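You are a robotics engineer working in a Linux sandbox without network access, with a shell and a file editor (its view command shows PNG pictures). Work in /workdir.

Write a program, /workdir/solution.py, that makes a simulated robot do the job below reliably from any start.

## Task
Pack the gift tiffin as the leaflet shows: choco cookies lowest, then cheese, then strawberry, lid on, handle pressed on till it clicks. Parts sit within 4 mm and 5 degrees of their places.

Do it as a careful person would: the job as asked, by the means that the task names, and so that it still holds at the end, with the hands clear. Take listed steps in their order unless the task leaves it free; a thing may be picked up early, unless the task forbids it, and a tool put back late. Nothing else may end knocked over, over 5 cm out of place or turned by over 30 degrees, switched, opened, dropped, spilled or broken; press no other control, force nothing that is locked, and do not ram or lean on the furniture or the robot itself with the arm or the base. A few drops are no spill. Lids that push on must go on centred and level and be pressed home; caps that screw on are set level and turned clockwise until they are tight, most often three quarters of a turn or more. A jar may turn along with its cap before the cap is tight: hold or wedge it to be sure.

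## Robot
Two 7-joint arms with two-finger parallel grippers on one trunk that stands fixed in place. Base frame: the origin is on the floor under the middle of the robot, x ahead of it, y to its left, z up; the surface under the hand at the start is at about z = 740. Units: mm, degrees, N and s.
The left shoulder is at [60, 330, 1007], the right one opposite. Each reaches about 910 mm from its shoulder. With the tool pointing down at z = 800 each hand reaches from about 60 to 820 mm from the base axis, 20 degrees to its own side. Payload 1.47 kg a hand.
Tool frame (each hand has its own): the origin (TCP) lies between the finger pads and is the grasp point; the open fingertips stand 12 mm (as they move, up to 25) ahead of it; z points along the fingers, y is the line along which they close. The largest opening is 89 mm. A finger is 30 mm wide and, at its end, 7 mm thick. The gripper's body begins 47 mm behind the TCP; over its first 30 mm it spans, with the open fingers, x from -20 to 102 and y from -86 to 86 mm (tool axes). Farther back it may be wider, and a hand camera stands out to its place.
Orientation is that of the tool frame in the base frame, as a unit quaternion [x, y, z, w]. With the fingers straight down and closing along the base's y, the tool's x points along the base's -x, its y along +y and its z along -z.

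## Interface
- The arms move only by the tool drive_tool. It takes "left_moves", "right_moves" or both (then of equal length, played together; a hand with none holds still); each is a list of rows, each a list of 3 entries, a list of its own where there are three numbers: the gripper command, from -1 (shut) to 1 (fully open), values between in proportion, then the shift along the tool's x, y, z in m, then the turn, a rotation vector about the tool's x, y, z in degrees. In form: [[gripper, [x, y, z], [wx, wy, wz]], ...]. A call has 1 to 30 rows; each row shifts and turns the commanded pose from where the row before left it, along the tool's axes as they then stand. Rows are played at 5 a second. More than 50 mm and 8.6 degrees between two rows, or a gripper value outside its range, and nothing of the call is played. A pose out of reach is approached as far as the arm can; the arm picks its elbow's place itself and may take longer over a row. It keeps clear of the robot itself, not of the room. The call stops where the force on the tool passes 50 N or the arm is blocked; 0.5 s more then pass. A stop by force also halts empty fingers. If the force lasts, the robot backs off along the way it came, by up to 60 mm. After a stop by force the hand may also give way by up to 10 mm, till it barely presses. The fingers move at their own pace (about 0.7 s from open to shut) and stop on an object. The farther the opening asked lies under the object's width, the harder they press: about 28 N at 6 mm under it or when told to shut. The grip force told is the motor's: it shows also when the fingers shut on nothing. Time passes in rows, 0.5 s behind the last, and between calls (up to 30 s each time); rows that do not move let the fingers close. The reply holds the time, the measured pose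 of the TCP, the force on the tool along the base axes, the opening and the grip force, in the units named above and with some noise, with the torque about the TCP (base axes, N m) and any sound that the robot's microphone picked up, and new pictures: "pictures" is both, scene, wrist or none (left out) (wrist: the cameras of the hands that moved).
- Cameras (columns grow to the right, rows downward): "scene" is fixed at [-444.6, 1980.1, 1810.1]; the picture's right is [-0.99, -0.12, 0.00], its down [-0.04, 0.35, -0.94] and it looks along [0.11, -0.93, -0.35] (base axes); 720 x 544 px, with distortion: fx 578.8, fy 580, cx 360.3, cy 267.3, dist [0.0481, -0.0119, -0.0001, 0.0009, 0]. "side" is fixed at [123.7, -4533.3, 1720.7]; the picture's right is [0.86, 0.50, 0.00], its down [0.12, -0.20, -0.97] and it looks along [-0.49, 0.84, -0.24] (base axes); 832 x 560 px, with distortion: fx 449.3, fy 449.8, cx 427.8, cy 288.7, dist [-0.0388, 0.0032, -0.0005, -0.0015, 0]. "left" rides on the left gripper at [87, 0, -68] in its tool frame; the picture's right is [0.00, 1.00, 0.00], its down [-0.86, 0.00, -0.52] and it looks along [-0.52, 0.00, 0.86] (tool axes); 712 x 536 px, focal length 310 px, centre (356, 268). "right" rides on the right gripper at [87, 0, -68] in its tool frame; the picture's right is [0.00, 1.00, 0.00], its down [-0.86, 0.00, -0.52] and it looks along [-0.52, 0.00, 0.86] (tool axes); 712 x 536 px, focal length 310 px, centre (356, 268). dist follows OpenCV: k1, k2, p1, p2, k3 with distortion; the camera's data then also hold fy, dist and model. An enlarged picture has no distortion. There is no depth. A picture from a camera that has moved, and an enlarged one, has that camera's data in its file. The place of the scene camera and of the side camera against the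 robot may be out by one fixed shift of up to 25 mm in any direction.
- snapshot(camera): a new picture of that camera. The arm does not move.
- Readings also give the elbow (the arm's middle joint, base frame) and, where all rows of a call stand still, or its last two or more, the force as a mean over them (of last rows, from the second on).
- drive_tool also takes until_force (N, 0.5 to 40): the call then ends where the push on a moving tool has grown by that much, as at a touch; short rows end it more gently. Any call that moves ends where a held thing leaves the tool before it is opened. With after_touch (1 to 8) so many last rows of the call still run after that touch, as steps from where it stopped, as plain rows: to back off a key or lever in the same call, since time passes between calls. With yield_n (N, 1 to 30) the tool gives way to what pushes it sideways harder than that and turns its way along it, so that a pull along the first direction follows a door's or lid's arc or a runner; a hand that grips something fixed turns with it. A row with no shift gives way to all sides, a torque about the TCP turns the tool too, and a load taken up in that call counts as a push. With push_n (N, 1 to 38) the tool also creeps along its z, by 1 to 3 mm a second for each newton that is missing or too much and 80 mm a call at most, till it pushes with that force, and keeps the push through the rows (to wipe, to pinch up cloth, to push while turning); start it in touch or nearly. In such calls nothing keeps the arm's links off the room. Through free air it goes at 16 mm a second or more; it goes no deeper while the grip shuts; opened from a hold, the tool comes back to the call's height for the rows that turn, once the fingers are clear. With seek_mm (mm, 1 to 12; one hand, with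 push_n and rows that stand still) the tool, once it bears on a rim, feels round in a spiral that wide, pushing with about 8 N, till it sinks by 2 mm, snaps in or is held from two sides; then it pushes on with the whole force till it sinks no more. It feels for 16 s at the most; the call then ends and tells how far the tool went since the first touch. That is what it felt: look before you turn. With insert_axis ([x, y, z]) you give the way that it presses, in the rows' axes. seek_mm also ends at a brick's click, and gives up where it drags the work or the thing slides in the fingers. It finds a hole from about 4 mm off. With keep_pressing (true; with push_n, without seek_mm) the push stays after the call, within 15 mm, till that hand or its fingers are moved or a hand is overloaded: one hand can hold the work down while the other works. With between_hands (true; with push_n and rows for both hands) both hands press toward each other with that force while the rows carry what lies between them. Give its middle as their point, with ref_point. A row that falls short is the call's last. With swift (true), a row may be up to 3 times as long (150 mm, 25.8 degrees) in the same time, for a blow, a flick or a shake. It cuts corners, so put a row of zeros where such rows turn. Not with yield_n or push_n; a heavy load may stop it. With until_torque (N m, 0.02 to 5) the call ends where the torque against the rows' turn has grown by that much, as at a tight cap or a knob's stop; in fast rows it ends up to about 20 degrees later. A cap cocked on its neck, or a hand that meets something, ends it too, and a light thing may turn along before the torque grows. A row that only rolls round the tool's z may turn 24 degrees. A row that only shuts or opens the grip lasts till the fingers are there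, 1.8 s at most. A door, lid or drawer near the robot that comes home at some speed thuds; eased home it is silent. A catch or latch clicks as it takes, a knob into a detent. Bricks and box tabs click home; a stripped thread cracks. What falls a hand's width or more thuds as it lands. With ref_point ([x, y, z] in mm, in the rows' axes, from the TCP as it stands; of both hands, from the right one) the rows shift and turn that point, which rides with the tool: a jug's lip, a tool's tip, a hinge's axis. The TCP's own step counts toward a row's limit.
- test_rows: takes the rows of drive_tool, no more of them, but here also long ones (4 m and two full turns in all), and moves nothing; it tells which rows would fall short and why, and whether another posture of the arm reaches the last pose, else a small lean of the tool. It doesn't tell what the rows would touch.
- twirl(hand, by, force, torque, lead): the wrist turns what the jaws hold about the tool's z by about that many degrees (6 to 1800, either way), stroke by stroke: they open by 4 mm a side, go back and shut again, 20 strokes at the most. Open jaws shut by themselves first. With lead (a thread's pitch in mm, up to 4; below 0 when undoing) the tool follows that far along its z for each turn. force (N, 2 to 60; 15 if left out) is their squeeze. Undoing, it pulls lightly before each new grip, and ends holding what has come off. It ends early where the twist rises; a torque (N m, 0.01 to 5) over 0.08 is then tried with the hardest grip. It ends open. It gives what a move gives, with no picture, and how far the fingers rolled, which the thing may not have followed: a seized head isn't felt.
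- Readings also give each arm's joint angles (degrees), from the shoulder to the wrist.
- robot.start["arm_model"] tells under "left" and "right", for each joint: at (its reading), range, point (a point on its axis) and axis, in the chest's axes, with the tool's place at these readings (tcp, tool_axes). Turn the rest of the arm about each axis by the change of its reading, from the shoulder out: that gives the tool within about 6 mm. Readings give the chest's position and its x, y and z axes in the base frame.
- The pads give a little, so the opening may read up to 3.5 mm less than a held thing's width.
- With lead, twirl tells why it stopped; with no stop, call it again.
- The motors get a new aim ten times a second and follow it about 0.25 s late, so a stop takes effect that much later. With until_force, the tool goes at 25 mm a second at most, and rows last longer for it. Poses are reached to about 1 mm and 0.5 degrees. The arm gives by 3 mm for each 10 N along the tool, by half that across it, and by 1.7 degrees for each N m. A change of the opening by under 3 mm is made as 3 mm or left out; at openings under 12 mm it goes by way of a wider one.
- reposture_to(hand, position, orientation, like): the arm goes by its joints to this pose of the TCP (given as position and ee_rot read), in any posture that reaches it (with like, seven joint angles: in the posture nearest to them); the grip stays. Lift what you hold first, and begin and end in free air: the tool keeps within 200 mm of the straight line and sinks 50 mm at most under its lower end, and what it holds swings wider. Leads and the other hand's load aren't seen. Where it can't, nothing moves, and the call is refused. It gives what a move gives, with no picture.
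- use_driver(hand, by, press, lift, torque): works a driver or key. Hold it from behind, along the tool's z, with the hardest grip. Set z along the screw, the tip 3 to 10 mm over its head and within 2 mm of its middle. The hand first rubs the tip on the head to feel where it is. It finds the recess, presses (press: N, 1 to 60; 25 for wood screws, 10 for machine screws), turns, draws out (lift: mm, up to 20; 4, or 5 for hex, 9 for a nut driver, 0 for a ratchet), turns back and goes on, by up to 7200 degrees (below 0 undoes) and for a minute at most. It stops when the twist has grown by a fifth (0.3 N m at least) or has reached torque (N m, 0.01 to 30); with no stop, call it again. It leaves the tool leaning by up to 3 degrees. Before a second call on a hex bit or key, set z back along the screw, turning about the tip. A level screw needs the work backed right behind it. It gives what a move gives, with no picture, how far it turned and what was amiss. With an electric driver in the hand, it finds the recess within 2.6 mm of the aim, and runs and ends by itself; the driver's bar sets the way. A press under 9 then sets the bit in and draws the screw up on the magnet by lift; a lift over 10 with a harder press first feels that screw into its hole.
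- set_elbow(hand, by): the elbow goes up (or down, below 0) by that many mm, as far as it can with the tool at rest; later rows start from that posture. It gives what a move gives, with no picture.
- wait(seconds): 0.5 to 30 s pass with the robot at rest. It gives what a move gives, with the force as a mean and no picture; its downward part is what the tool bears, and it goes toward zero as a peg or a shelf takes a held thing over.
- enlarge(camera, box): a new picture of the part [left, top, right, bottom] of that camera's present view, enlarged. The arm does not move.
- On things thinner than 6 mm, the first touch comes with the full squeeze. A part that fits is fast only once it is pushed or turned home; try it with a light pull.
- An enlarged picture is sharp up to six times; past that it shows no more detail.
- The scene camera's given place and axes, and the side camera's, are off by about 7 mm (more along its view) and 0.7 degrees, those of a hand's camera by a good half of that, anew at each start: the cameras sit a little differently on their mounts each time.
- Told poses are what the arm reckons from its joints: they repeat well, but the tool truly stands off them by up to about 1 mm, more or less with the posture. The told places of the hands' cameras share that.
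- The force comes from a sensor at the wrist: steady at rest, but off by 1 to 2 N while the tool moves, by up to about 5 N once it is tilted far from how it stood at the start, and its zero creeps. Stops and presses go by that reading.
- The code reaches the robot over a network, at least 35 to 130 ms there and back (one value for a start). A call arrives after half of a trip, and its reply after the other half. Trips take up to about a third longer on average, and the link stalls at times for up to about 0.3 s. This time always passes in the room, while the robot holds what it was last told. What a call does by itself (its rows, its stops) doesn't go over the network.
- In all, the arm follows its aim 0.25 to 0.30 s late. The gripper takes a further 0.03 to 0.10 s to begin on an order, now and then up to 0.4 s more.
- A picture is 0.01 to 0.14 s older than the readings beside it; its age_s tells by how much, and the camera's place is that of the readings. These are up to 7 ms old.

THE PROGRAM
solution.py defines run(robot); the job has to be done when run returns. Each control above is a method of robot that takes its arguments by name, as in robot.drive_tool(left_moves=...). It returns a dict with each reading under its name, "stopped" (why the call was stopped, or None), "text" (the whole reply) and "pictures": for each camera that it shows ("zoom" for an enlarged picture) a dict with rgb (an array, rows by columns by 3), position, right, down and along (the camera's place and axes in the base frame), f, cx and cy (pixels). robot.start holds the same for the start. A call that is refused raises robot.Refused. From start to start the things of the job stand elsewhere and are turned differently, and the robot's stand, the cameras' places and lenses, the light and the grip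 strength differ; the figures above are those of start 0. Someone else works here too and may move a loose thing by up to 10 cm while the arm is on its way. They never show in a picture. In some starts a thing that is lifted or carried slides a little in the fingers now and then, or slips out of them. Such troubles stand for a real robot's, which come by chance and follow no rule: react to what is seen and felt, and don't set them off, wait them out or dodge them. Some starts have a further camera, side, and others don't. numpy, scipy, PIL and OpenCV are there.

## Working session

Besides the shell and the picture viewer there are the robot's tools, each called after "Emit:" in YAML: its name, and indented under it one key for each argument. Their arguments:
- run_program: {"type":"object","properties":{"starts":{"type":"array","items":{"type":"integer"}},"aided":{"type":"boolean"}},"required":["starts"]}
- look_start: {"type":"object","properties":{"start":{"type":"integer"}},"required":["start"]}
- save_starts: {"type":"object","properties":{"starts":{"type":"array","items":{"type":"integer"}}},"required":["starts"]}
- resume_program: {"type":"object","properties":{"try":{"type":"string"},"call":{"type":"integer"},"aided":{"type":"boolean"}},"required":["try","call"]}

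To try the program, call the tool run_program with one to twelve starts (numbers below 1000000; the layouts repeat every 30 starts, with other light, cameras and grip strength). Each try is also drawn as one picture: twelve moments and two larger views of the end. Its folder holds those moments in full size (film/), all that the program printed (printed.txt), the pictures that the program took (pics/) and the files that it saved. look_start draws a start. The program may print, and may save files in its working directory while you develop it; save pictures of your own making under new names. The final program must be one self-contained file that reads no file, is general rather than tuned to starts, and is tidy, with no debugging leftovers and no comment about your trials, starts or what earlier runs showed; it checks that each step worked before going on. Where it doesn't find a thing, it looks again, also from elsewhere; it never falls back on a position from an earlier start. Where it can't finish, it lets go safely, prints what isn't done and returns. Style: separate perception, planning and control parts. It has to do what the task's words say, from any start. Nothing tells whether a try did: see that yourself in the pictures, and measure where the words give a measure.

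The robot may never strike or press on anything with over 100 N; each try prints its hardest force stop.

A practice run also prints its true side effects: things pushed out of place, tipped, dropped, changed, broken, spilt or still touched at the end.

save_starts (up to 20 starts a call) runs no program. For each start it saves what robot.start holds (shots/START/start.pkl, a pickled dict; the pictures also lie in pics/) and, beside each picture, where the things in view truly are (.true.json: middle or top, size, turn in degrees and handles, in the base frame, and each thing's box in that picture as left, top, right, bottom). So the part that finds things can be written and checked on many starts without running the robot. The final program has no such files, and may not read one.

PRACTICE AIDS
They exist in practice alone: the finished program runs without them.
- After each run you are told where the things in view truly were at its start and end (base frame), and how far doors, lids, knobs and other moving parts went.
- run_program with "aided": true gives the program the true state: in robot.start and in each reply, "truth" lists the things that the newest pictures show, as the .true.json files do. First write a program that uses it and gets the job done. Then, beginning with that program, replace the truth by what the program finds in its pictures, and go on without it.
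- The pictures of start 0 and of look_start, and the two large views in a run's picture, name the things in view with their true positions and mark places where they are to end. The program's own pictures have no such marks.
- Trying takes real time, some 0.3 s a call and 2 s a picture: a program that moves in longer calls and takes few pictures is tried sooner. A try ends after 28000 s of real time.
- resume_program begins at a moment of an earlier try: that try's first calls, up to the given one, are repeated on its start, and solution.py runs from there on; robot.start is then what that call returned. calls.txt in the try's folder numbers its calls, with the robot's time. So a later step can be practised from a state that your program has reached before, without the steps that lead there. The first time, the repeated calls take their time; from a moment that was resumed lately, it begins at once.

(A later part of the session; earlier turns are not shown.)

View /workdir/runs/002_start1/pics/000_right.png

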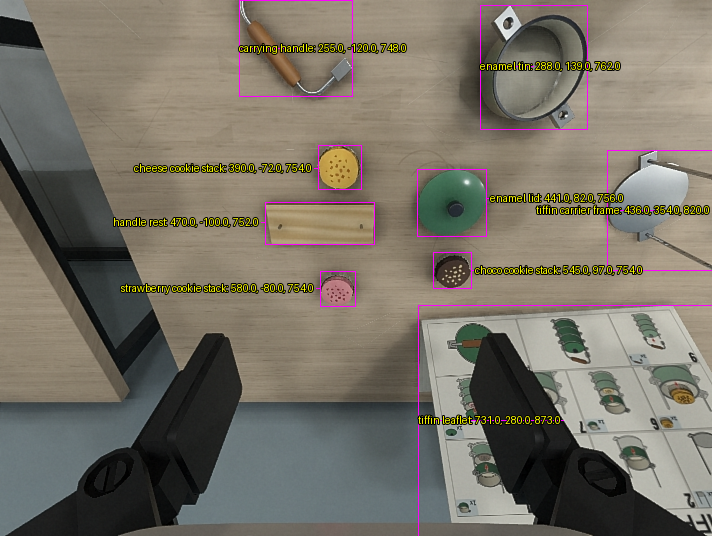

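View /workdir/runs/002_start1/pics/000_left.png

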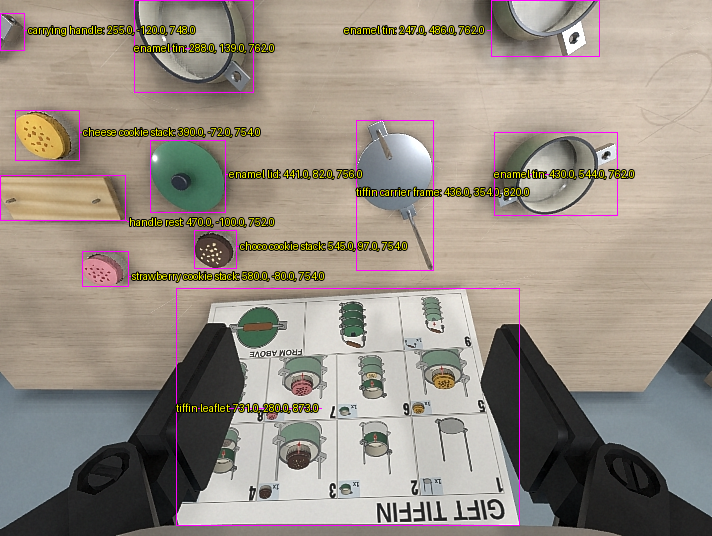

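```bash
cd /workdir && python3 -c "
import json,pickle
for s in range(30):
    T={}
    for c in ['scene','left','right','side']:
        try: d=json.load(open(f'shots/{s}/pics/000_{c}.true.json'))
        except: continue
        for t in d['things']:
            T[(t['name'],tuple(t['centre']))]=t
    st=pickle.load(open(f'shots/{s}/start.pkl','rb'))
    print('---',s,st['left_position'],st['right_position'],list(st['pictures']), st['pictures']['left']['f'],st['pictures']['right']['f'],st['pictures']['left']['rgb'].shape, st['pictures']['scene']['position'], st['chest position'])
    if s<6:
      for t in T.values():
        print('   ',t['name'],t['centre'],t['size'],t['yaw'],t['tilt'],t['foot_top_z'],[k for k in t if k not in ('name','centre','size','yaw','tilt','foot_top_z','box')])
    else:
      for t in T.values():
        if 'handle' in t['name'] or 'frame' in t['name'] or 'leaflet' in t['name']: print('   ',t['name'],t['centre'],t['size'],t['yaw'],t['tilt'],t['foot_top_z'])
"
```

```text
--- 0 [440.6, 141.2, 994.5] [434.9, -313.5, 1034.4] ['scene', 'right', 'left', 'side'] 309.6 309.6 (536, 712, 3) [-444.6 1980.1 1810.1] [-0.1, -0.0, 1006.9]
    tiffin carrier frame [353.0, 150.0, 820.0] [134.0, 100.0, 161.0] -178.0 0 [740.0, 901.0] []
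    enamel tin [490.0, 246.0, 762.0] [136.0, 92.0, 45.0] 93.0 0 [740.0, 785.0] []
    choco cookie stack [374.0, -258.0, 754.0] [54.0, 54.0, 28.0] -168.0 0 [740.0, 768.0] []
    enamel tin [558.0, 488.0, 762.0] [136.0, 92.0, 45.0] 46.0 0 [740.0, 785.0] []
    cheese cookie stack [367.0, -171.0, 754.0] [54.0, 54.0, 28.0] 161.0 0 [740.0, 768.0] []
    enamel tin [337.0, 336.0, 762.0] [136.0, 92.0, 45.0] 41.0 0 [740.0, 785.0] []
    strawberry cookie stack [561.0, -25.0, 754.0] [54.0, 54.0, 28.0] -60.0 0 [740.0, 768.0] []
    enamel lid [500.0, 93.0, 756.0] [94.0, 94.0, 33.0] -177.0 0 [740.0, 773.0] []
    carrying handle [508.0, -225.0, 756.0] [127.0, 18.0, 67.0] -173.0 73 [738.0, 774.0] []
    handle rest [541.0, -181.0, 752.0] [150.0, 60.0, 25.0] -106.0 0 [740.0, 765.0] []
    tiffin leaflet [759.0, 240.0, 873.0] [420.0, 193.0, 265.0] -90.0 0 [740.0, 1005.0] []
--- 1 [416.5, 306.8, 1091.3] [388.0, -49.6, 1091.9] ['scene', 'right', 'left', 'side'] 309.6 309.6 (536, 712, 3) [-1635.9 -4823.   1985.2] [-0.2, -0.1, 1006.8]
    tiffin carrier frame [436.0, 354.0, 820.0] [134.0, 100.0, 161.0] 24.0 0 [740.0, 901.0] []
    enamel tin [288.0, 139.0, 762.0] [136.0, 92.0, 45.0] 45.0 0 [740.0, 785.0] []
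    choco cookie stack [545.0, 97.0, 754.0] [54.0, 54.0, 28.0] 30.0 0 [740.0, 768.0] []
    enamel tin [430.0, 544.0, 762.0] [136.0, 92.0, 45.0] -64.0 0 [740.0, 785.0] []
    cheese cookie stack [390.0, -72.0, 754.0] [54.0, 54.0, 28.0] 65.0 0 [740.0, 768.0] []
    enamel tin [247.0, 486.0, 762.0] [136.0, 92.0, 45.0] -146.0 0 [740.0, 785.0] []
    strawberry cookie stack [580.0, -80.0, 754.0] [54.0, 54.0, 28.0] -25.0 0 [740.0, 768.0] []
    enamel lid [441.0, 82.0, 756.0] [94.0, 94.0, 33.0] 87.0 0 [740.0, 773.0] []
    carrying handle [255.0, -120.0, 748.0] [127.0, 18.0, 67.0] 40.0 88 [738.0, 758.0] []
    handle rest [470.0, -100.0, 752.0] [150.0, 60.0, 25.0] -90.0 0 [740.0, 765.0] []
    tiffin leaflet [731.0, 280.0, 873.0] [420.0, 193.0, 265.0] -86.0 0 [740.0, 1005.0] []
--- 2 [455.6, 83.1, 993.2] [455.4, -303.5, 994.6] ['scene', 'right', 'left', 'side'] 309.6 309.6 (536, 712, 3) [ 197.1 1463.8 1488.1] [-0.1, -0.0, 1006.9]
    tiffin carrier frame [330.0, 136.0, 820.0] [134.0, 100.0, 161.0] 144.0 0 [740.0, 901.0] []
    enamel tin [288.0, 320.0, 762.0] [136.0, 92.0, 45.0] -57.0 0 [740.0, 785.0] []
    choco cookie stack [331.0, -155.0, 754.0] [54.0, 54.0, 28.0] 14.0 0 [740.0, 768.0] []
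    enamel tin [545.0, 323.0, 762.0] [136.0, 92.0, 45.0] 85.0 0 [740.0, 785.0] []
    cheese cookie stack [269.0, -250.0, 754.0] [54.0, 54.0, 28.0] -39.0 0 [740.0, 768.0] []
    enamel tin [554.0, 469.0, 762.0] [136.0, 92.0, 45.0] 9.0 0 [740.0, 785.0] []
    strawberry cookie stack [254.0, -51.0, 754.0] [54.0, 54.0, 28.0] -65.0 0 [740.0, 768.0] []
    enamel lid [362.0, -49.0, 756.0] [94.0, 94.0, 33.0] 76.0 0 [740.0, 773.0] []
    carrying handle [472.0, -314.0, 756.0] [127.0, 18.0, 67.0] 10.0 106 [738.0, 774.0] []
    handle rest [484.0, -220.0, 752.0] [150.0, 60.0, 25.0] -76.0 0 [740.0, 765.0] []
    tiffin leaflet [657.0, 11.0, 873.0] [420.0, 193.0, 265.0] -91.0 0 [740.0, 1005.0] []
--- 3 [445.9, 124.7, 1006.9] [409.4, -216.6, 1084.0] ['scene', 'right', 'left', 'side'] 309.6 309.6 (536, 712, 3) [-1776.3 -4542.1  1814.6] [-0.0, -0.0, 1007.1]
    tiffin carrier frame [463.0, 148.0, 820.0] [134.0, 100.0, 161.0] -90.0 0 [740.0, 901.0] []
    enamel tin [301.0, 222.0, 762.0] [136.0, 92.0, 45.0] 104.0 0 [740.0, 785.0] []
    choco cookie stack [290.0, 17.0, 754.0] [54.0, 54.0, 28.0] -56.0 0 [740.0, 768.0] []
    enamel tin [327.0, 412.0, 762.0] [136.0, 92.0, 45.0] -4.0 0 [740.0, 785.0] []
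    cheese cookie stack [362.0, -146.0, 754.0] [54.0, 54.0, 28.0] -114.0 0 [740.0, 768.0] []
    enamel tin [512.0, 503.0, 762.0] [136.0, 92.0, 45.0] 46.0 0 [740.0, 785.0] []
    strawberry cookie stack [236.0, -117.0, 754.0] [54.0, 54.0, 28.0] -38.0 0 [740.0, 768.0] []
    enamel lid [503.0, -29.0, 756.0] [94.0, 94.0, 33.0] 40.0 0 [740.0, 773.0] []
    carrying handle [575.0, -215.0, 748.0] [127.0, 18.0, 67.0] -112.0 88 [738.0, 758.0] []
    tiffin leaflet [726.0, 121.0, 873.0] [420.0, 193.0, 265.0] -82.0 0 [740.0, 1005.0] []
    handle rest [470.0, -200.0, 752.0] [150.0, 60.0, 25.0] -90.0 0 [740.0, 765.0] []
--- 4 [406.1, 222.4, 1046.6] [446.9, -119.8, 1037.2] ['scene', 'right', 'left', 'side'] 309.6 309.6 (536, 712, 3) [-1959.3 -4100.8  1516. ] [-0.1, -0.1, 1007.0]
    tiffin carrier frame [593.0, 434.0, 820.0] [134.0, 100.0, 161.0] -108.0 0 [740.0, 901.0] []
    enamel tin [464.0, 196.0, 762.0] [136.0, 92.0, 45.0] -79.0 0 [740.0, 785.0] []
    choco cookie stack [451.0, -34.0, 754.0] [54.0, 54.0, 28.0] 1.0 0 [740.0, 768.0] []
    enamel tin [377.0, 434.0, 762.0] [136.0, 92.0, 45.0] 135.0 0 [740.0, 785.0] []
    cheese cookie stack [370.0, -200.0, 754.0] [54.0, 54.0, 28.0] 171.0 0 [740.0, 768.0] []
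    enamel tin [457.0, 597.0, 762.0] [136.0, 92.0, 45.0] 171.0 0 [740.0, 785.0] []
    strawberry cookie stack [356.0, -48.0, 754.0] [54.0, 54.0, 28.0] 162.0 0 [740.0, 768.0] []
    enamel lid [561.0, 16.0, 756.0] [94.0, 94.0, 33.0] 39.0 0 [740.0, 773.0] []
    carrying handle [659.0, -226.0, 759.0] [127.0, 18.0, 67.0] -163.0 82 [738.0, 780.0] []
    handle rest [632.0, -243.0, 752.0] [150.0, 60.0, 25.0] -60.0 0 [740.0, 765.0] []
--- 5 [410.8, 214.3, 1039.3] [451.2, -103.1, 1050.6] ['scene', 'right', 'left', 'side'] 309.6 309.6 (536, 712, 3) [ 103.  1130.8 1528.8] [0.1, 0.1, 1007.0]
    tiffin carrier frame [454.0, 219.0, 820.0] [134.0, 100.0, 161.0] -28.0 0 [740.0, 901.0] []
    enamel tin [279.0, 409.0, 762.0] [136.0, 92.0, 45.0] -173.0 0 [740.0, 785.0] []
    choco cookie stack [304.0, 218.0, 754.0] [54.0, 54.0, 28.0] 8.0 0 [740.0, 768.0] []
    enamel tin [577.0, 415.0, 762.0] [136.0, 92.0, 45.0] -179.0 0 [740.0, 785.0] []
    cheese cookie stack [337.0, -236.0, 754.0] [54.0, 54.0, 28.0] 108.0 0 [740.0, 768.0] []
    enamel tin [316.0, 572.0, 762.0] [136.0, 92.0, 45.0] 64.0 0 [740.0, 785.0] []
    strawberry cookie stack [256.0, 62.0, 754.0] [54.0, 54.0, 28.0] 65.0 0 [740.0, 768.0] []
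    enamel lid [439.0, 72.0, 756.0] [94.0, 94.0, 33.0] -10.0 0 [740.0, 773.0] []
    carrying handle [446.0, -128.0, 759.0] [127.0, 18.0, 67.0] 2.0 81 [738.0, 781.0] []
    handle rest [478.0, -170.0, 752.0] [150.0, 60.0, 25.0] -89.0 0 [740.0, 765.0] []
    tiffin leaflet [697.0, 107.0, 873.0] [420.0, 193.0, 265.0] -98.0 0 [740.0, 1005.0] []
--- 6 [591.4, 297.0, 999.1] [448.3, -114.1, 1017.6] ['scene', 'right', 'left', 'side'] 309.6 309.6 (536, 712, 3) [-285.8 1599.1 1507.9] [-0.1, -0.1, 1007.1]
    tiffin carrier frame [488.0, 104.0, 820.0] [134.0, 100.0, 161.0] -93.0 0 [740.0, 901.0]
    carrying handle [464.0, -108.0, 748.0] [127.0, 18.0, 67.0] 1.0 88 [738.0, 758.0]
    handle rest [570.0, -200.0, 752.0] [150.0, 60.0, 25.0] -90.0 0 [740.0, 765.0]
    tiffin leaflet [835.0, 166.0, 873.0] [420.0, 193.0, 265.0] -97.0 0 [740.0, 1005.0]
--- 7 [445.2, 126.7, 1057.4] [404.0, -348.9, 1075.2] ['scene', 'right', 'left', 'side'] 309.6 309.6 (536, 712, 3) [ -18.4 1150.6 1377.1] [-0.1, -0.2, 1006.9]
    tiffin carrier frame [448.0, 10.0, 820.0] [134.0, 100.0, 161.0] 91.0 0 [740.0, 901.0]
    carrying handle [537.0, -319.0, 760.0] [127.0, 18.0, 67.0] -83.0 90 [738.0, 782.0]
    handle rest [532.0, -229.0, 752.0] [150.0, 60.0, 25.0] -123.0 0 [740.0, 765.0]
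    tiffin leaflet [766.0, 113.0, 873.0] [420.0, 193.0, 265.0] -96.0 0 [740.0, 1005.0]
--- 8 [419.6, 195.8, 1027.7] [451.7, -100.6, 1047.4] ['scene', 'right', 'left', 'side'] 309.6 309.6 (536, 712, 3) [-896.4 2588.2 1688.2] [-0.1, 0.1, 1007.0]
    tiffin carrier frame [556.0, 269.0, 820.0] [134.0, 100.0, 161.0] 82.0 0 [740.0, 901.0]
    carrying handle [611.0, -125.0, 756.0] [127.0, 18.0, 67.0] -74.0 103 [737.0, 774.0]
    handle rest [624.0, -63.0, 752.0] [150.0, 60.0, 25.0] -55.0 0 [740.0, 765.0]
    tiffin leaflet [754.0, 384.0, 873.0] [420.0, 193.0, 265.0] -83.0 0 [740.0, 1005.0]
--- 9 [449.6, 288.3, 982.2] [490.6, -83.6, 1054.1] ['scene', 'right', 'left', 'side'] 309.6 309.6 (536, 712, 3) [-602.9 2411.2 2219. ] [0.0, 0.0, 1007.0]
    tiffin carrier frame [430.0, 129.0, 820.0] [134.0, 100.0, 161.0] 73.0 0 [740.0, 901.0]
    carrying handle [554.0, -256.0, 756.0] [127.0, 18.0, 67.0] -166.0 73 [738.0, 774.0]
    handle rest [582.0, -186.0, 752.0] [150.0, 60.0, 25.0] -105.0 0 [740.0, 765.0]
    tiffin leaflet [766.0, 164.0, 873.0] [420.0, 193.0, 265.0] -99.0 0 [740.0, 1005.0]
--- 10 [453.0, 402.5, 991.7] [461.0, -44.5, 999.1] ['scene', 'right', 'left', 'side'] 309.6 309.6 (536, 712, 3) [-2111.5  2372.8  2179. ] [0.0, 0.0, 1007.0]
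    tiffin carrier frame [335.0, 322.0, 820.0] [134.0, 100.0, 161.0] -63.0 0 [740.0, 901.0]
    carrying handle [516.0, 236.0, 748.0] [127.0, 18.0, 67.0] 45.0 88 [738.0, 758.0]
    handle rest [470.0, -50.0, 752.0] [150.0, 60.0, 25.0] -90.0 0 [740.0, 765.0]
    tiffin leaflet [709.0, 273.0, 873.0] [420.0, 193.0, 265.0] -89.0 0 [740.0, 1005.0]
--- 11 [278.2, 665.8, 1019.6] [387.4, -57.4, 1062.6] ['scene', 'right', 'left', 'side'] 309.6 309.6 (536, 712, 3) [-1364.2 -5434.3  1923.6] [0.0, 0.1, 1007.2]
    tiffin carrier frame [430.0, 264.0, 820.0] [134.0, 100.0, 161.0] -175.0 0 [740.0, 901.0]
    carrying handle [375.0, -94.0, 762.0] [127.0, 18.0, 67.0] -41.0 87 [751.0, 772.0]
    handle rest [351.0, -127.0, 752.0] [150.0, 60.0, 25.0] -68.0 0 [740.0, 765.0]
--- 12 [394.2, 348.1, 1042.9] [455.9, -78.3, 1027.9] ['scene', 'right', 'left', 'side'] 309.6 309.6 (536, 712, 3) [-160.6 1371.3 1387.4] [0.1, 0.0, 1007.1]
    tiffin carrier frame [488.0, 230.0, 820.0] [134.0, 100.0, 161.0] 8.0 0 [740.0, 901.0]
    carrying handle [359.0, -107.0, 748.0] [127.0, 18.0, 67.0] 163.0 88 [738.0, 758.0]
    handle rest [520.0, -50.0, 752.0] [150.0, 60.0, 25.0] -90.0 0 [740.0, 765.0]
    tiffin leaflet [787.0, 303.0, 873.0] [420.0, 193.0, 265.0] -83.0 0 [740.0, 1005.0]
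--- 13 [441.2, 301.1, 1003.6] [458.8, -66.8, 1016.6] ['scene', 'right', 'left', 'side'] 309.6 309.6 (536, 712, 3) [-150.3 1237.4 1569.8] [-0.1, -0.1, 1007.0]
    tiffin carrier frame [547.0, 284.0, 820.0] [134.0, 100.0, 161.0] -2.0 0 [740.0, 901.0]
    carrying handle [474.0, -105.0, 756.0] [127.0, 18.0, 67.0] -57.0 106 [738.0, 773.0]
    handle rest [565.0, -99.0, 752.0] [150.0, 60.0, 25.0] -102.0 0 [740.0, 765.0]
    tiffin leaflet [775.0, 266.0, 873.0] [420.0, 193.0, 265.0] -100.0 0 [740.0, 1005.0]
--- 14 [428.8, 173.5, 1036.3] [426.0, -181.7, 1051.8] ['scene', 'right', 'left', 'side'] 309.6 309.6 (536, 712, 3) [-300.8 1871.1 2121.8] [0.1, -0.1, 1007.0]
    tiffin carrier frame [397.0, 119.0, 820.0] [134.0, 100.0, 161.0] 86.0 0 [740.0, 901.0]
    carrying handle [324.0, -302.0, 748.0] [127.0, 18.0, 67.0] -174.0 88 [738.0, 758.0]
    handle rest [470.0, -200.0, 752.0] [150.0, 60.0, 25.0] -90.0 0 [740.0, 765.0]
    tiffin leaflet [718.0, 65.0, 873.0] [420.0, 193.0, 265.0] -94.0 0 [740.0, 1005.0]
--- 15 [460.9, 38.6, 989.8] [467.4, -370.3, 1066.4] ['scene', 'right', 'left', 'side'] 309.6 309.6 (536, 712, 3) [-768.8 2492.8 1711.6] [-0.0, 0.1, 1006.8]
    tiffin carrier frame [427.0, -16.0, 820.0] [134.0, 100.0, 161.0] -92.0 0 [740.0, 901.0]
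    carrying handle [709.0, -192.0, 754.0] [127.0, 18.0, 67.0] -82.0 97 [736.0, 773.0]
    handle rest [717.0, -142.0, 752.0] [150.0, 60.0, 25.0] -75.0 0 [740.0, 765.0]
--- 16 [375.0, 271.1, 1083.9] [438.9, -146.9, 996.7] ['scene', 'right', 'left', 'side'] 309.6 309.6 (536, 712, 3) [ -96.  1350.5 1402. ] [0.1, -0.1, 1006.9]
    tiffin carrier frame [553.0, 238.0, 820.0] [134.0, 100.0, 161.0] 44.0 0 [740.0, 901.0]
    carrying handle [588.0, -214.0, 754.0] [127.0, 18.0, 67.0] -32.0 96 [736.0, 773.0]
    handle rest [581.0, -136.0, 752.0] [150.0, 60.0, 25.0] -102.0 0 [740.0, 765.0]
--- 17 [375.5, 111.2, 1084.0] [372.3, -274.8, 1076.3] ['scene', 'right', 'left', 'side'] 309.6 309.6 (536, 712, 3) [ -95.6 1696.2 2300. ] [0.1, 0.1, 1007.0]
    tiffin carrier frame [511.0, 59.0, 820.0] [134.0, 100.0, 161.0] 81.0 0 [740.0, 901.0]
    carrying handle [387.0, -326.0, 753.0] [127.0, 18.0, 67.0] 45.0 93 [735.0, 771.0]
    handle rest [435.0, -238.0, 752.0] [150.0, 60.0, 25.0] -70.0 0 [740.0, 765.0]
--- 18 [402.7, 227.9, 1059.3] [443.1, -135.2, 1011.6] ['scene', 'right', 'left', 'side'] 309.6 309.6 (536, 712, 3) [-814.  2700.2 1594. ] [0.1, -0.1, 1006.9]
    tiffin carrier frame [505.0, 239.0, 820.0] [134.0, 100.0, 161.0] 33.0 0 [740.0, 901.0]
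    carrying handle [557.0, -56.0, 754.0] [127.0, 18.0, 67.0] -135.0 93 [735.0, 772.0]
    handle rest [511.0, -144.0, 752.0] [150.0, 60.0, 25.0] -107.0 0 [740.0, 765.0]
--- 19 [436.1, 393.6, 994.4] [386.4, -63.8, 1084.0] ['scene', 'right', 'left', 'side'] 309.6 309.6 (536, 712, 3) [-226.  1461.4 1446.6] [0.1, 0.1, 1007.0]
    tiffin carrier frame [279.0, 249.0, 820.0] [134.0, 100.0, 161.0] 32.0 0 [740.0, 901.0]
    carrying handle [477.0, 13.0, 756.0] [127.0, 18.0, 67.0] -87.0 108 [738.0, 775.0]
    tiffin leaflet [727.0, 280.0, 873.0] [420.0, 193.0, 265.0] -83.0 0 [740.0, 1005.0]
    handle rest [526.0, -62.0, 752.0] [150.0, 60.0, 25.0] -63.0 0 [740.0, 765.0]
--- 20 [463.7, 288.4, 1023.7] [453.0, -94.5, 1051.2] ['scene', 'right', 'left', 'side'] 309.6 309.6 (536, 712, 3) [-332.9 1611.5 2026.1] [-0.1, 0.1, 1007.2]
    tiffin carrier frame [500.0, 270.0, 820.0] [134.0, 100.0, 161.0] -90.0 0 [740.0, 901.0]
    carrying handle [453.0, -5.0, 748.0] [127.0, 18.0, 67.0] 161.0 88 [738.0, 758.0]
    handle rest [570.0, -100.0, 752.0] [150.0, 60.0, 25.0] -90.0 0 [740.0, 765.0]
    tiffin leaflet [823.0, 323.0, 873.0] [420.0, 193.0, 265.0] -84.0 0 [740.0, 1005.0]
--- 21 [374.7, 114.1, 1076.5] [427.0, -178.6, 1003.3] ['scene', 'right', 'left', 'side'] 309.6 309.6 (536, 712, 3) [ 107.9 1160.  1735.6] [-0.1, 0.1, 1007.1]
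    tiffin carrier frame [611.0, 94.0, 820.0] [134.0, 100.0, 161.0] 1.0 0 [740.0, 901.0]
    carrying handle [321.0, 5.0, 748.0] [127.0, 18.0, 67.0] -108.0 88 [738.0, 758.0]
    handle rest [570.0, -200.0, 752.0] [150.0, 60.0, 25.0] -90.0 0 [740.0, 765.0]
--- 22 [458.0, 65.7, 985.0] [459.4, -471.5, 985.7] ['scene', 'right', 'left', 'side'] 309.6 309.6 (536, 712, 3) [ 120.5 1269.6 1832.5] [0.0, 0.0, 1007.3]
    tiffin carrier frame [530.0, 66.0, 820.0] [134.0, 100.0, 161.0] -133.0 0 [740.0, 901.0]
    carrying handle [611.0, -237.0, 759.0] [127.0, 18.0, 67.0] 12.0 80 [738.0, 781.0]
    handle rest [637.0, -277.0, 752.0] [150.0, 60.0, 25.0] -94.0 0 [740.0, 765.0]
    tiffin leaflet [838.0, 21.0, 873.0] [420.0, 193.0, 265.0] -98.0 0 [740.0, 1005.0]
--- 23 [396.0, 424.7, 1060.8] [462.9, -7.0, 1032.6] ['scene', 'right', 'left', 'side'] 309.6 309.6 (536, 712, 3) [-789.7 2008.9 2111. ] [0.2, 0.2, 1007.1]
    tiffin carrier frame [442.0, 240.0, 820.0] [134.0, 100.0, 161.0] -10.0 0 [740.0, 901.0]
    carrying handle [462.0, -2.0, 748.0] [127.0, 18.0, 67.0] -174.0 88 [738.0, 758.0]
    handle rest [570.0, -50.0, 752.0] [150.0, 60.0, 25.0] -90.0 0 [740.0, 765.0]
--- 24 [443.8, 131.2, 997.8] [416.0, -282.8, 1091.7] ['scene', 'right', 'left', 'side'] 309.6 309.6 (536, 712, 3) [  64.2 1230.7 1783.1] [-0.1, -0.1, 1007.1]
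    tiffin carrier frame [499.0, 57.0, 820.0] [134.0, 100.0, 161.0] 164.0 0 [740.0, 901.0]
    carrying handle [700.0, -108.0, 754.0] [127.0, 18.0, 67.0] 172.0 102 [738.0, 770.0]
    handle rest [633.0, -208.0, 752.0] [150.0, 60.0, 25.0] -107.0 0 [740.0, 765.0]
    tiffin leaflet [854.0, 162.0, 873.0] [420.0, 193.0, 265.0] -91.0 0 [740.0, 1005.0]
--- 25 [443.9, 323.8, 1045.7] [383.4, -78.7, 1075.0] ['scene', 'right', 'left', 'side'] 309.6 309.6 (536, 712, 3) [ 223.4 1270.5 1383.6] [-0.1, 0.1, 1007.1]
    tiffin carrier frame [574.0, 254.0, 820.0] [134.0, 100.0, 161.0] -180.0 0 [740.0, 901.0]
    carrying handle [703.0, -142.0, 760.0] [127.0, 18.0, 67.0] -27.0 80 [738.0, 783.0]
    handle rest [685.0, -115.0, 752.0] [150.0, 60.0, 25.0] -104.0 0 [740.0, 765.0]
--- 26 [398.8, 236.8, 1079.5] [594.8, -197.4, 983.7] ['scene', 'right', 'left', 'side'] 309.6 309.6 (536, 712, 3) [-806.3 2651.4 2070.1] [0.0, 0.3, 1006.9]
    tiffin carrier frame [556.0, 244.0, 820.0] [134.0, 100.0, 161.0] -37.0 0 [740.0, 901.0]
    carrying handle [662.0, -62.0, 748.0] [127.0, 18.0, 67.0] 122.0 88 [738.0, 758.0]
    handle rest [570.0, -100.0, 752.0] [150.0, 60.0, 25.0] -90.0 0 [740.0, 765.0]
--- 27 [456.5, 76.2, 989.2] [403.1, -227.6, 1086.8] ['scene', 'right', 'left', 'side'] 309.6 309.6 (536, 712, 3) [-1707.3 -4664.   1425.8] [-0.0, -0.0, 1006.9]
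    tiffin carrier frame [479.0, 55.0, 820.0] [134.0, 100.0, 161.0] -49.0 0 [740.0, 901.0]
    carrying handle [542.0, -294.0, 760.0] [127.0, 18.0, 67.0] -172.0 81 [738.0, 781.0]
    tiffin leaflet [725.0, 195.0, 873.0] [420.0, 193.0, 265.0] -81.0 0 [740.0, 1005.0]
    handle rest [513.0, -277.0, 752.0] [150.0, 60.0, 25.0] -90.0 0 [740.0, 765.0]
--- 28 [430.9, 315.3, 1005.5] [388.0, -52.6, 1055.8] ['scene', 'right', 'left', 'side'] 309.6 309.6 (536, 712, 3) [  239.7 -4420.4  1907.6] [0.0, -0.1, 1006.9]
    tiffin carrier frame [420.0, 217.0, 820.0] [134.0, 100.0, 161.0] -20.0 0 [740.0, 901.0]
    carrying handle [362.0, -69.0, 748.0] [127.0, 18.0, 67.0] 176.0 88 [738.0, 758.0]
    handle rest [470.0, -150.0, 752.0] [150.0, 60.0, 25.0] -90.0 0 [740.0, 765.0]
    tiffin leaflet [721.0, 228.0, 873.0] [420.0, 193.0, 265.0] -85.0 0 [740.0, 1005.0]
--- 29 [505.7, 94.0, 992.3] [388.3, -251.7, 1065.5] ['scene', 'right', 'left', 'side'] 309.6 309.6 (536, 712, 3) [-203.7 1614.9 1709.8] [-0.0, -0.2, 1007.2]
    tiffin carrier frame [527.0, 110.0, 820.0] [134.0, 100.0, 161.0] 87.0 0 [740.0, 901.0]
    carrying handle [657.0, -273.0, 754.0] [127.0, 18.0, 67.0] 142.0 94 [735.0, 772.0]
    tiffin leaflet [767.0, 78.0, 873.0] [420.0, 193.0, 265.0] -87.0 0 [740.0, 1005.0]
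    handle rest [613.0, -250.0, 752.0] [150.0, 60.0, 25.0] -82.0 0 [740.0, 765.0]
```

```bash
cd /workdir && mkdir -p dev && cat > dev/common.py <<'EOF'
import json,pickle,numpy as np
def truth(s):
    T={}
    for c in ['scene','left','right','side']:
        try: d=json.load(open(f'/workdir/shots/{s}/pics/000_{c}.true.json'))
        except Exception: continue
        for t in d['things']:
            T[(t['name'],tuple(t['centre']))]=t
    return list(T.values())
def start(s): return pickle.load(open(f'/workdir/shots/{s}/start.pkl','rb'))
def proj(p,X):
    X=np.asarray(X,float)-np.asarray(p['position'])
    z=X@np.asarray(p['along'])
    return np.stack([p['cx']+p['f']*(X@np.asarray(p['right']))/z,p['cy']+p['f']*(X@np.asarray(p['down']))/z],-1)
EOF
cat > dev/mont.py <<'EOF'
import sys; sys.path.insert(0,'/workdir/dev')
from common import *
import cv2
tiles=[]
for s in range(30):
    st=start(s); T=truth(s)
    h=[t for t in T if t['name']=='carrying handle'][0]
    best=None
    for c in ['right','left']:
        p=st['pictures'][c]; u=proj(p,h['centre'])
        d=np.hypot(u[0]-356,u[1]-200)
        if best is None or d<best[0]: best=(d,p,u)
    _,p,u=best
    M=np.array([[1.6,0,128-1.6*u[0]],[0,1.6,128-1.6*u[1]]])
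    im=cv2.warpAffine(p['rgb'],M,(256,256),flags=cv2.INTER_CUBIC)
    cv2.putText(im,f"{s} t{h['tilt']}",(3,15),0,0.5,(255,0,0),1)
    tiles.append(im)
M=np.vstack([np.hstack(tiles[i*6:i*6+6]) for i in range(5)])
cv2.imwrite('/workdir/dev/handles.png',M[...,::-1])
EOF
python3 dev/mont.py; python3 -c "
import cv2, scipy, numpy; print(cv2.__version__, scipy.__version__, numpy.__version__)
"; python3 -c "import torch" ; python3 -c "import sklearn"; python3 -c "import matplotlib"; which gcc g++ cc; ls shots/0/pics
```

```text
4.12.0 1.16.1 2.3.5
000_left.json
000_left.png
000_left.true.json
000_right.json
000_right.png
000_right.true.json
000_scene.json
000_scene.png
000_scene.true.json
000_side.json
000_side.png
000_side.true.jsonTraceback (most recent call last):
  File "<string>", line 1, in <module>
    import torch
ModuleNotFoundError: No module named 'torch'
Traceback (most recent call last):
  File "<string>", line 1, in <module>
    import sklearn
ModuleNotFoundError: No module named 'sklearn'
Traceback (most recent call last):
  File "<string>", line 1, in <module>
    import matplotlib
ModuleNotFoundError: No module named 'matplotlib'
which: no gcc in (/usr/local/sbin:/usr/local/bin:/usr/sbin:/usr/bin:/sbin:/bin)
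which: no g++ in (/usr/local/sbin:/usr/local/bin:/usr/sbin:/usr/bin:/sbin:/bin)
which: no cc in (/usr/local/sbin:/usr/local/bin:/usr/sbin:/usr/bin:/sbin:/bin)
```

View /workdir/dev/handles.png

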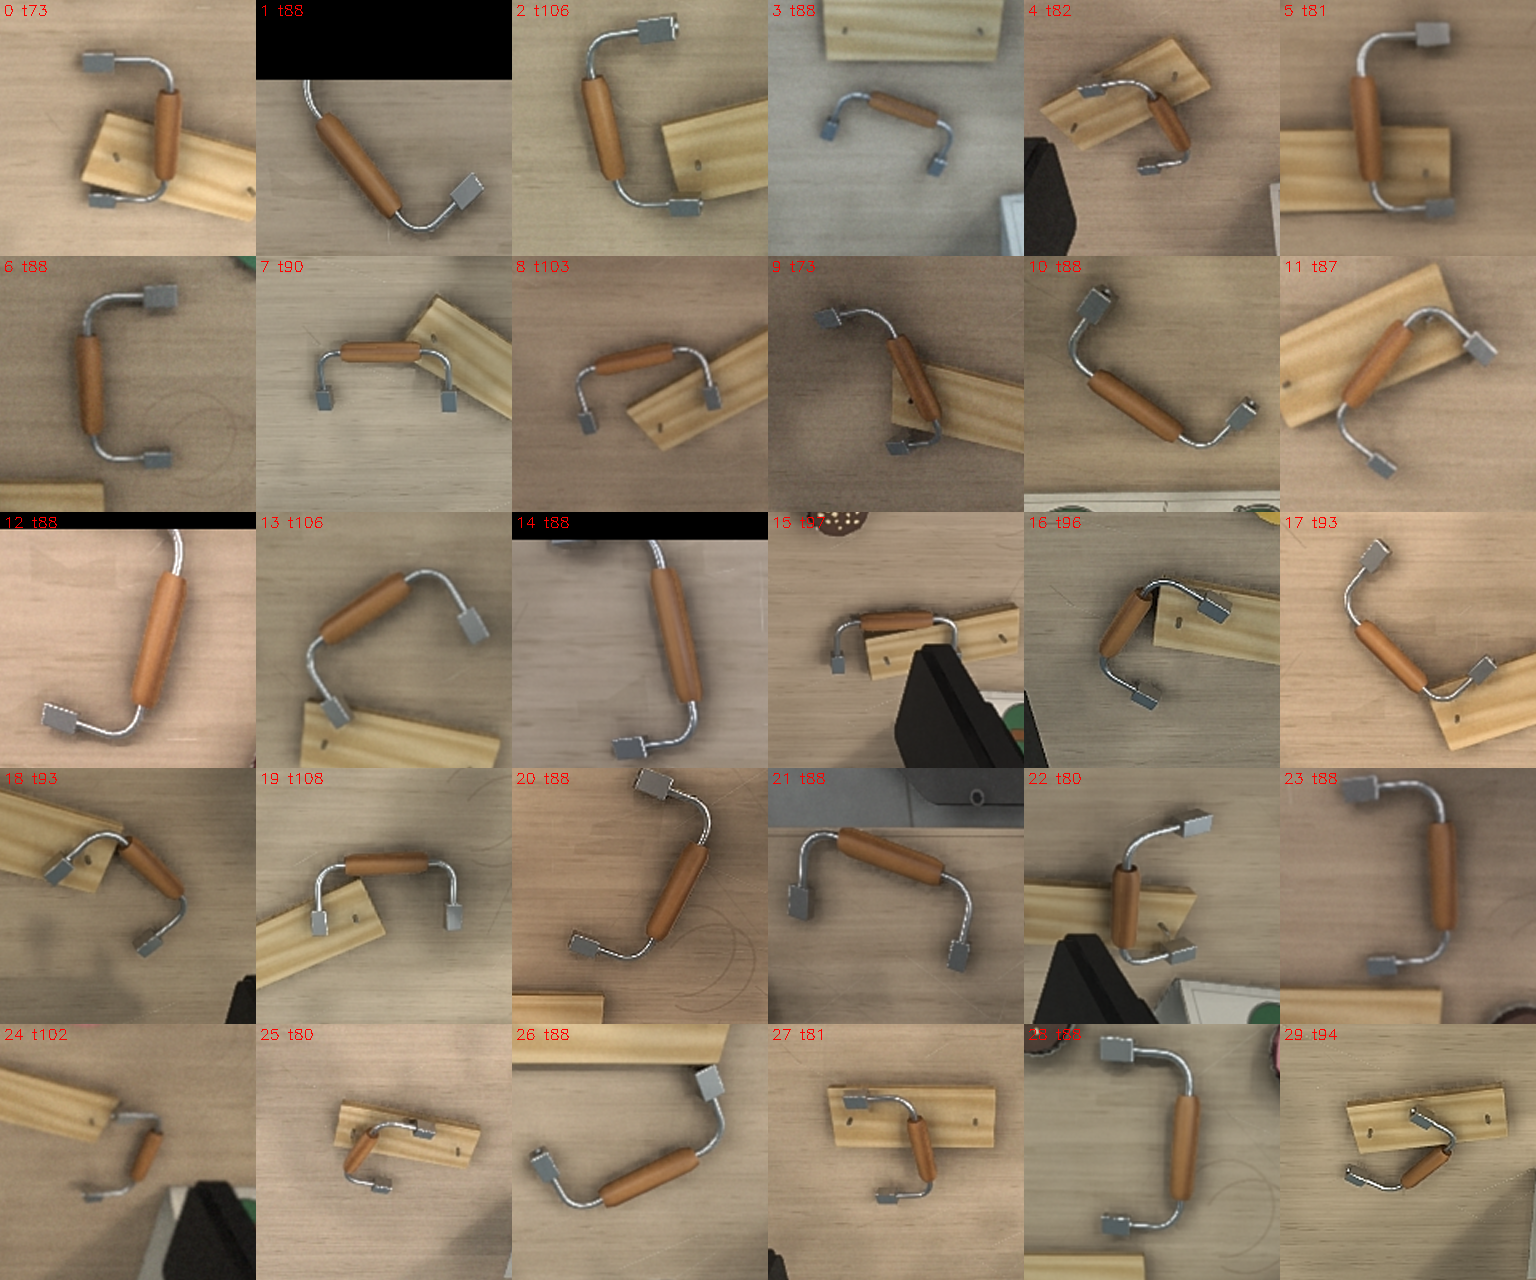

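```bash
cd /workdir && cat > dev/base.py <<'EOF'
import pickle
import numpy as np
import cv2
from scipy.spatial.transform import Rotation as Rot

def down(yaw=0.0):
    return Rot.from_euler('z', yaw, degrees=True).as_matrix() @ np.diag([-1.0, 1.0, -1.0])

CAM_P = np.array([87.0, 0, -68.0]); CAM_A = np.array([-0.518, 0, 0.855])

class Bot:
    def __init__(s, robot):
        s.r = robot; s.last = robot.start; s.grip = {'left': 1.0, 'right': 1.0}; s.n = 0
    def pose(s, h):
        return np.array(s.last[h + '_position'], float), Rot.from_quat(s.last[h + '_ee_rot']).as_matrix()
    def rows(s, h, p1, R1, step=45.0, turn=8.0):
        p0, R0 = s.pose(h)
        rv = Rot.from_matrix(R0.T @ R1).as_rotvec(degrees=True)
        n = int(max(1, np.ceil(np.linalg.norm(p1 - p0) / step), np.ceil(np.linalg.norm(rv) / turn)))
        rows = []; R = R0
        for i in range(n):
            rows.append([s.grip[h], list(map(float, R.T @ (p1 - p0) / n / 1000)), list(map(float, rv / n))])
            R = R @ Rot.from_rotvec(rv / n, degrees=True).as_matrix()
        return rows
    def drive(s, h, rows, **kw):
        s.last = s.r.drive_tool(**{h + '_moves': rows}, **kw)
        return s.last
    def move(s, h, p1, R1=None, step=45.0, turn=8.0, **kw):
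        if R1 is None: R1 = s.pose(h)[1]
        p1 = np.array(p1, float)
        rows = s.rows(h, p1, R1, step, turn)
        for i in range(0, len(rows), 30):
            s.drive(h, rows[i:i + 30], **kw)
            if s.last['stopped']: break
        p, R = s.pose(h)
        print('move', h, p1.round(1), 'err', (p - p1).round(1), np.round(Rot.from_matrix(R @ R1.T).as_rotvec(degrees=True), 2), s.last['stopped'], 't', s.last['time'], 'F', s.last[h + '_wrist_force'], 'w', s.last[h + '_grip_width'], s.last[h + '_joint angles'])
        return s.last
    def width(s, h, w, n=1):
        s.grip[h] = float(np.clip(w / 89 * 2 - 1, -1, 1))
        s.drive(h, [[s.grip[h], [0, 0, 0], [0, 0, 0]]] * n)
        print('width', h, w, '->', s.last[h + '_grip_width'], s.last[h + '_gripper_force'], 'F', s.last[h + '_wrist_force'], 't', s.last['time'])
    def keep(s, name, rep):
        pickle.dump(rep, open(name + '.pkl', 'wb'))
    def snap(s, cam, name):
        rep = s.r.snapshot(camera=cam); rep['last'] = {k: v for k, v in s.last.items() if k != 'pictures'}; s.keep(name, rep); return rep
    def zoom(s, cam, box, name):
        rep = s.r.enlarge(camera=cam, box=[int(b) for b in box]); rep['last'] = {k: v for k, v in s.last.items() if k != 'pictures'}; s.keep(name, rep); return rep

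def view_pose(target, dist, yaw, pitch):
    """pitch: the camera's look direction from straight down, leaning to heading yaw."""
    R = Rot.from_euler('z', yaw, degrees=True).as_matrix() @ Rot.from_euler('y', 31.2 - pitch, degrees=True).as_matrix() @ down(0)
    cam = np.array(target, float) - dist * (R @ CAM_A)
    return cam - R @ CAM_P, R

def proj(p, X):
    X = np.asarray(X, float) - np.asarray(p['position'])
    z = X @ np.asarray(p['along'])
    return np.stack([p['cx'] + p['f'] * (X @ np.asarray(p['right'])) / z, p['cy'] + p['f'] * (X @ np.asarray(p['down'])) / z], -1)
EOF
cat > dev/e1.py <<'EOF'

def run(robot):
    b = Bot(robot)
    T = robot.start['truth']
    print(T)
    T = T['things'] if isinstance(T, dict) else T
    get = lambda n: [t for t in T if n in t['name']]
    b.move('left', [500, 240, 1120], down(0))
    r = b.snap('left', 'leaf0'); print(r.keys(), r['text'])
    r = b.zoom('left', [150, 200, 560, 536], 'leaf1'); print(r.keys(), r['text'], {k: v for k, v in r['pictures']['zoom'].items() if k != 'rgb'}, r['pictures']['zoom']['rgb'].shape)
    p, R = view_pose([759, 240, 930], 420, 0, 65)
    b.move('left', p, R)
    b.snap('left', 'leaf2')
    b.zoom('left', [176, 60, 536, 330], 'leaf3')
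    def closeup(h, name, c, dist, yaw, pitch, half):
        p, R = view_pose(c, dist, yaw, pitch)
        b.move(h, p, R)
        b.snap(h, name + '_w')
        k = half / dist * 310
        b.zoom(h, [356 - k, 268 - k * 0.75, 356 + k, 268 + k * 0.75], name + '_z')
    closeup('left', 'frame_a', [353, 150, 820], 280, 0, 0, 130)
    closeup('left', 'frame_b', [353, 150, 820], 300, -80, 50, 130)
    b.move('left', [450, 300, 1000], down(0))
    closeup('left', 'tin_a', [490, 246, 770], 290, 0, 0, 85)
    closeup('left', 'tin_b', [558, 488, 770], 200, 0, 55, 85)
    closeup('left', 'tin_c', [558, 488, 770], 180, 0, 20, 85)
    b.move('left', [450, 450, 1000], down(0))
    closeup('right', 'handle_a', [508, -225, 756], 200, 0, 0, 100)
    closeup('right', 'handle_b', [508, -225, 756], 220, 70, 55, 90)
    closeup('right', 'cookie_a', [374, -258, 756], 200, 70, 60, 50)
    closeup('right', 'cookie_b', [367, -171, 756], 180, 0, 0, 50)
    b.move('right', [500, -150, 950], down(60))
    closeup('right', 'lid_a', [500, 93, 756], 220, 90, 60, 70)
    b.move('right', [450, -250, 1000], down(0))
EOF
cat dev/base.py dev/e1.py > solution.py
```

```text
(no output)
```

Emit:
run_program:
  starts: [0]
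  aided: true

```text
start 0: the program ran to its end; ended at 37 s after 40 calls; force stops 0; side effects: none; picture: runs/004_start0/film.png
truly, at the start (base frame, mm): tiffin carrier frame middle [353.0, 150.0, 820.0], turned -178.0 degrees; enamel tin middle [490.0, 246.0, 762.0], turned 93.0 degrees; choco cookie stack middle [374.0, -258.0, 754.0], turned -168.0 degrees; enamel tin middle [558.0, 488.0, 762.0], turned 46.0 degrees; cheese cookie stack middle [367.0, -171.0, 754.0], turned 161.0 degrees; enamel tin middle [337.0, 336.0, 762.0], turned 41.0 degrees; strawberry cookie stack middle [561.0, -25.0, 754.0], turned -60.0 degrees; enamel lid middle [500.0, 93.0, 756.0], turned -177.0 degrees; carrying handle middle [508.0, -225.0, 756.0], turned -173.0 degrees; handle rest middle [541.0, -181.0, 752.0], turned -106.0 degrees; tiffin leaflet middle [759.0, 240.0, 873.0], turned -90.0 degrees
truly, at the end (base frame, mm): tiffin carrier frame middle [353.0, 150.0, 820.0], turned -178.0 degrees; enamel tin middle [490.0, 246.0, 762.0], turned 93.0 degrees; choco cookie stack middle [374.0, -258.0, 754.0], turned -168.0 degrees; enamel tin middle [558.0, 488.0, 762.0], turned 46.0 degrees; cheese cookie stack middle [367.0, -171.0, 754.0], turned 161.0 degrees; enamel tin middle [337.0, 336.0, 762.0], turned 41.0 degrees; strawberry cookie stack middle [561.0, -25.0, 754.0], turned -60.0 degrees; enamel lid middle [500.0, 93.0, 756.0], turned -177.0 degrees; carrying handle middle [508.0, -225.0, 756.0], turned -173.0 degrees; handle rest middle [541.0, -181.0, 752.0], turned -106.0 degrees; tiffin leaflet middle [759.0, 240.0, 873.0], turned -90.0 degrees
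, 'f': 493.9, 'cx': 357.6, 'cy': 108.5, 'age_s': 0.09} (536, 712, 3)
move left [ 488.6  240.  1099.3] err [-0.2  0.2  0.2] [ 0.12 -0.03  0.4 ] None t 3.4 F [-0.4, 0.2, -0.6] w 88.8 [60.0, -39.8, -33.9, 134.7, -45.4, 54.9, -133.8]
move left [392.1 150.  996.7] err [ 0.1 -0.2  0.3] [-0.28 -0.1  -0.16] None t 6.2 F [0.2, -0.8, 0.7] w 88.8 [77.2, 10.2, -60.3, 105.0, 16.9, 100.4, -166.8]
move left [331.2 273.6 976.4] err [  3.9 -10.6   2.7] [2.97 3.31 5.91] None t 9.5 F [0.2, 0.1, -0.2] w 88.8 [112.6, -115.8, -40.5, 143.8, -61.2, 123.8, -175.4]
move left [ 450.  300. 1000.] err [ 0.3  0.4 -0.3] [-0.23  0.34  0.23] None t 12.3 F [-0.1, -0.1, -0.2] w 88.8 [112.2, -85.7, -54.2, 120.5, -65.5, 117.6, -119.5]
move left [529.1 246.  956.7] err [-0.  -0.3  0.2] [ 0.47 -0.1  -0.01] None t 13.9 F [0.4, -0.5, 0.3] w 88.8 [144.2, -77.8, -75.6, 73.3, -57.0, 129.3, -127.5]
move left [501.2 488.  857.5] err [ 0.1  0.2 -0.1] [-0.02 -0.1   0.11] None t 16.2 F [-0.4, 0.0, -0.2] w 88.8 [70.6, -96.4, -79.9, 139.2, -98.3, 80.5, -150.6]
move left [568.6 488.  855.5] err [ 0.4  0.7 -0.7] [-0.46  0.16  0.04] None t 18.0 F [0.5, -0.1, 0.5] w 88.8 [110.0, -80.6, -83.5, 91.9, -75.3, 106.4, -156.1]
move left [ 450.  450. 1000.] err [-0.5 -1.3 -0.9] [ 0.57 -0.11  0.  ] None t 20.1 F [0.2, -0.4, -0.1] w 88.8 [87.8, -77.8, -58.7, 119.0, -63.2, 110.2, -145.0]
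move right [ 547.2 -225.   852.7] err [-0.5  0.3  1. ] [0.28 0.12 0.16] None t 23.1 F [0.0, 0.0, -0.4] w 88.8 [153.7, -52.0, -125.5, 80.1, -26.7, 96.7, -149.8]
move right [ 483.  -293.7  855. ] err [16.5 20.6 -0.6] [ -9.48  13.03 -17.93] None t 26.8 F [0.1, 0.2, -0.1] w 88.8 [113.7, -115.7, -64.9, 126.2, -91.4, 114.9, -175.4]
move right [ 352.1 -318.3  838.3] err [141.7  45.   16.1] [-13.69  15.03 -17.64] None t 27.9 F [0.3, 0.3, 0.0] w 88.8 [112.6, -116.2, -65.2, 127.9, -91.3, 114.8, -175.1]
move right [ 406.2 -171.   832.7] err [-0.3 -0.4  0.1] [0.03 0.01 0.11] None t 30.4 F [0.3, -0.1, -0.2] w 88.8 [132.3, -93.8, -80.7, 111.8, -60.0, 112.0, -107.8]
move right [ 500. -150.  950.] err [ 0.1 -0.3  1.4] [ 0.3   0.17 -0.1 ] None t 33.0 F [-0.1, -0.1, -0.2] w 88.8 [138.0, -87.4, -63.4, 110.2, -77.2, 113.6, -168.3]
move right [500.   11.5 848.3] err [   0.  -105.    65.6] [-18.49   5.   -19.15] None t 34.4 F [-0.1, 0.1, 0.0] w 88.8 [142.3, -101.9, -61.9, 115.0, -88.5, 110.4, -175.2]
move right [ 450. -250. 1000.] err [-0.9 -1.8  0. ] [ 0.23 -0.11 -0.34] None t 37.1 F [0.5, 0.1, -0.2] w 88.8 [121.9, -88.4, -52.9, 119.6, -68.1, 120.5, -111.6]
```

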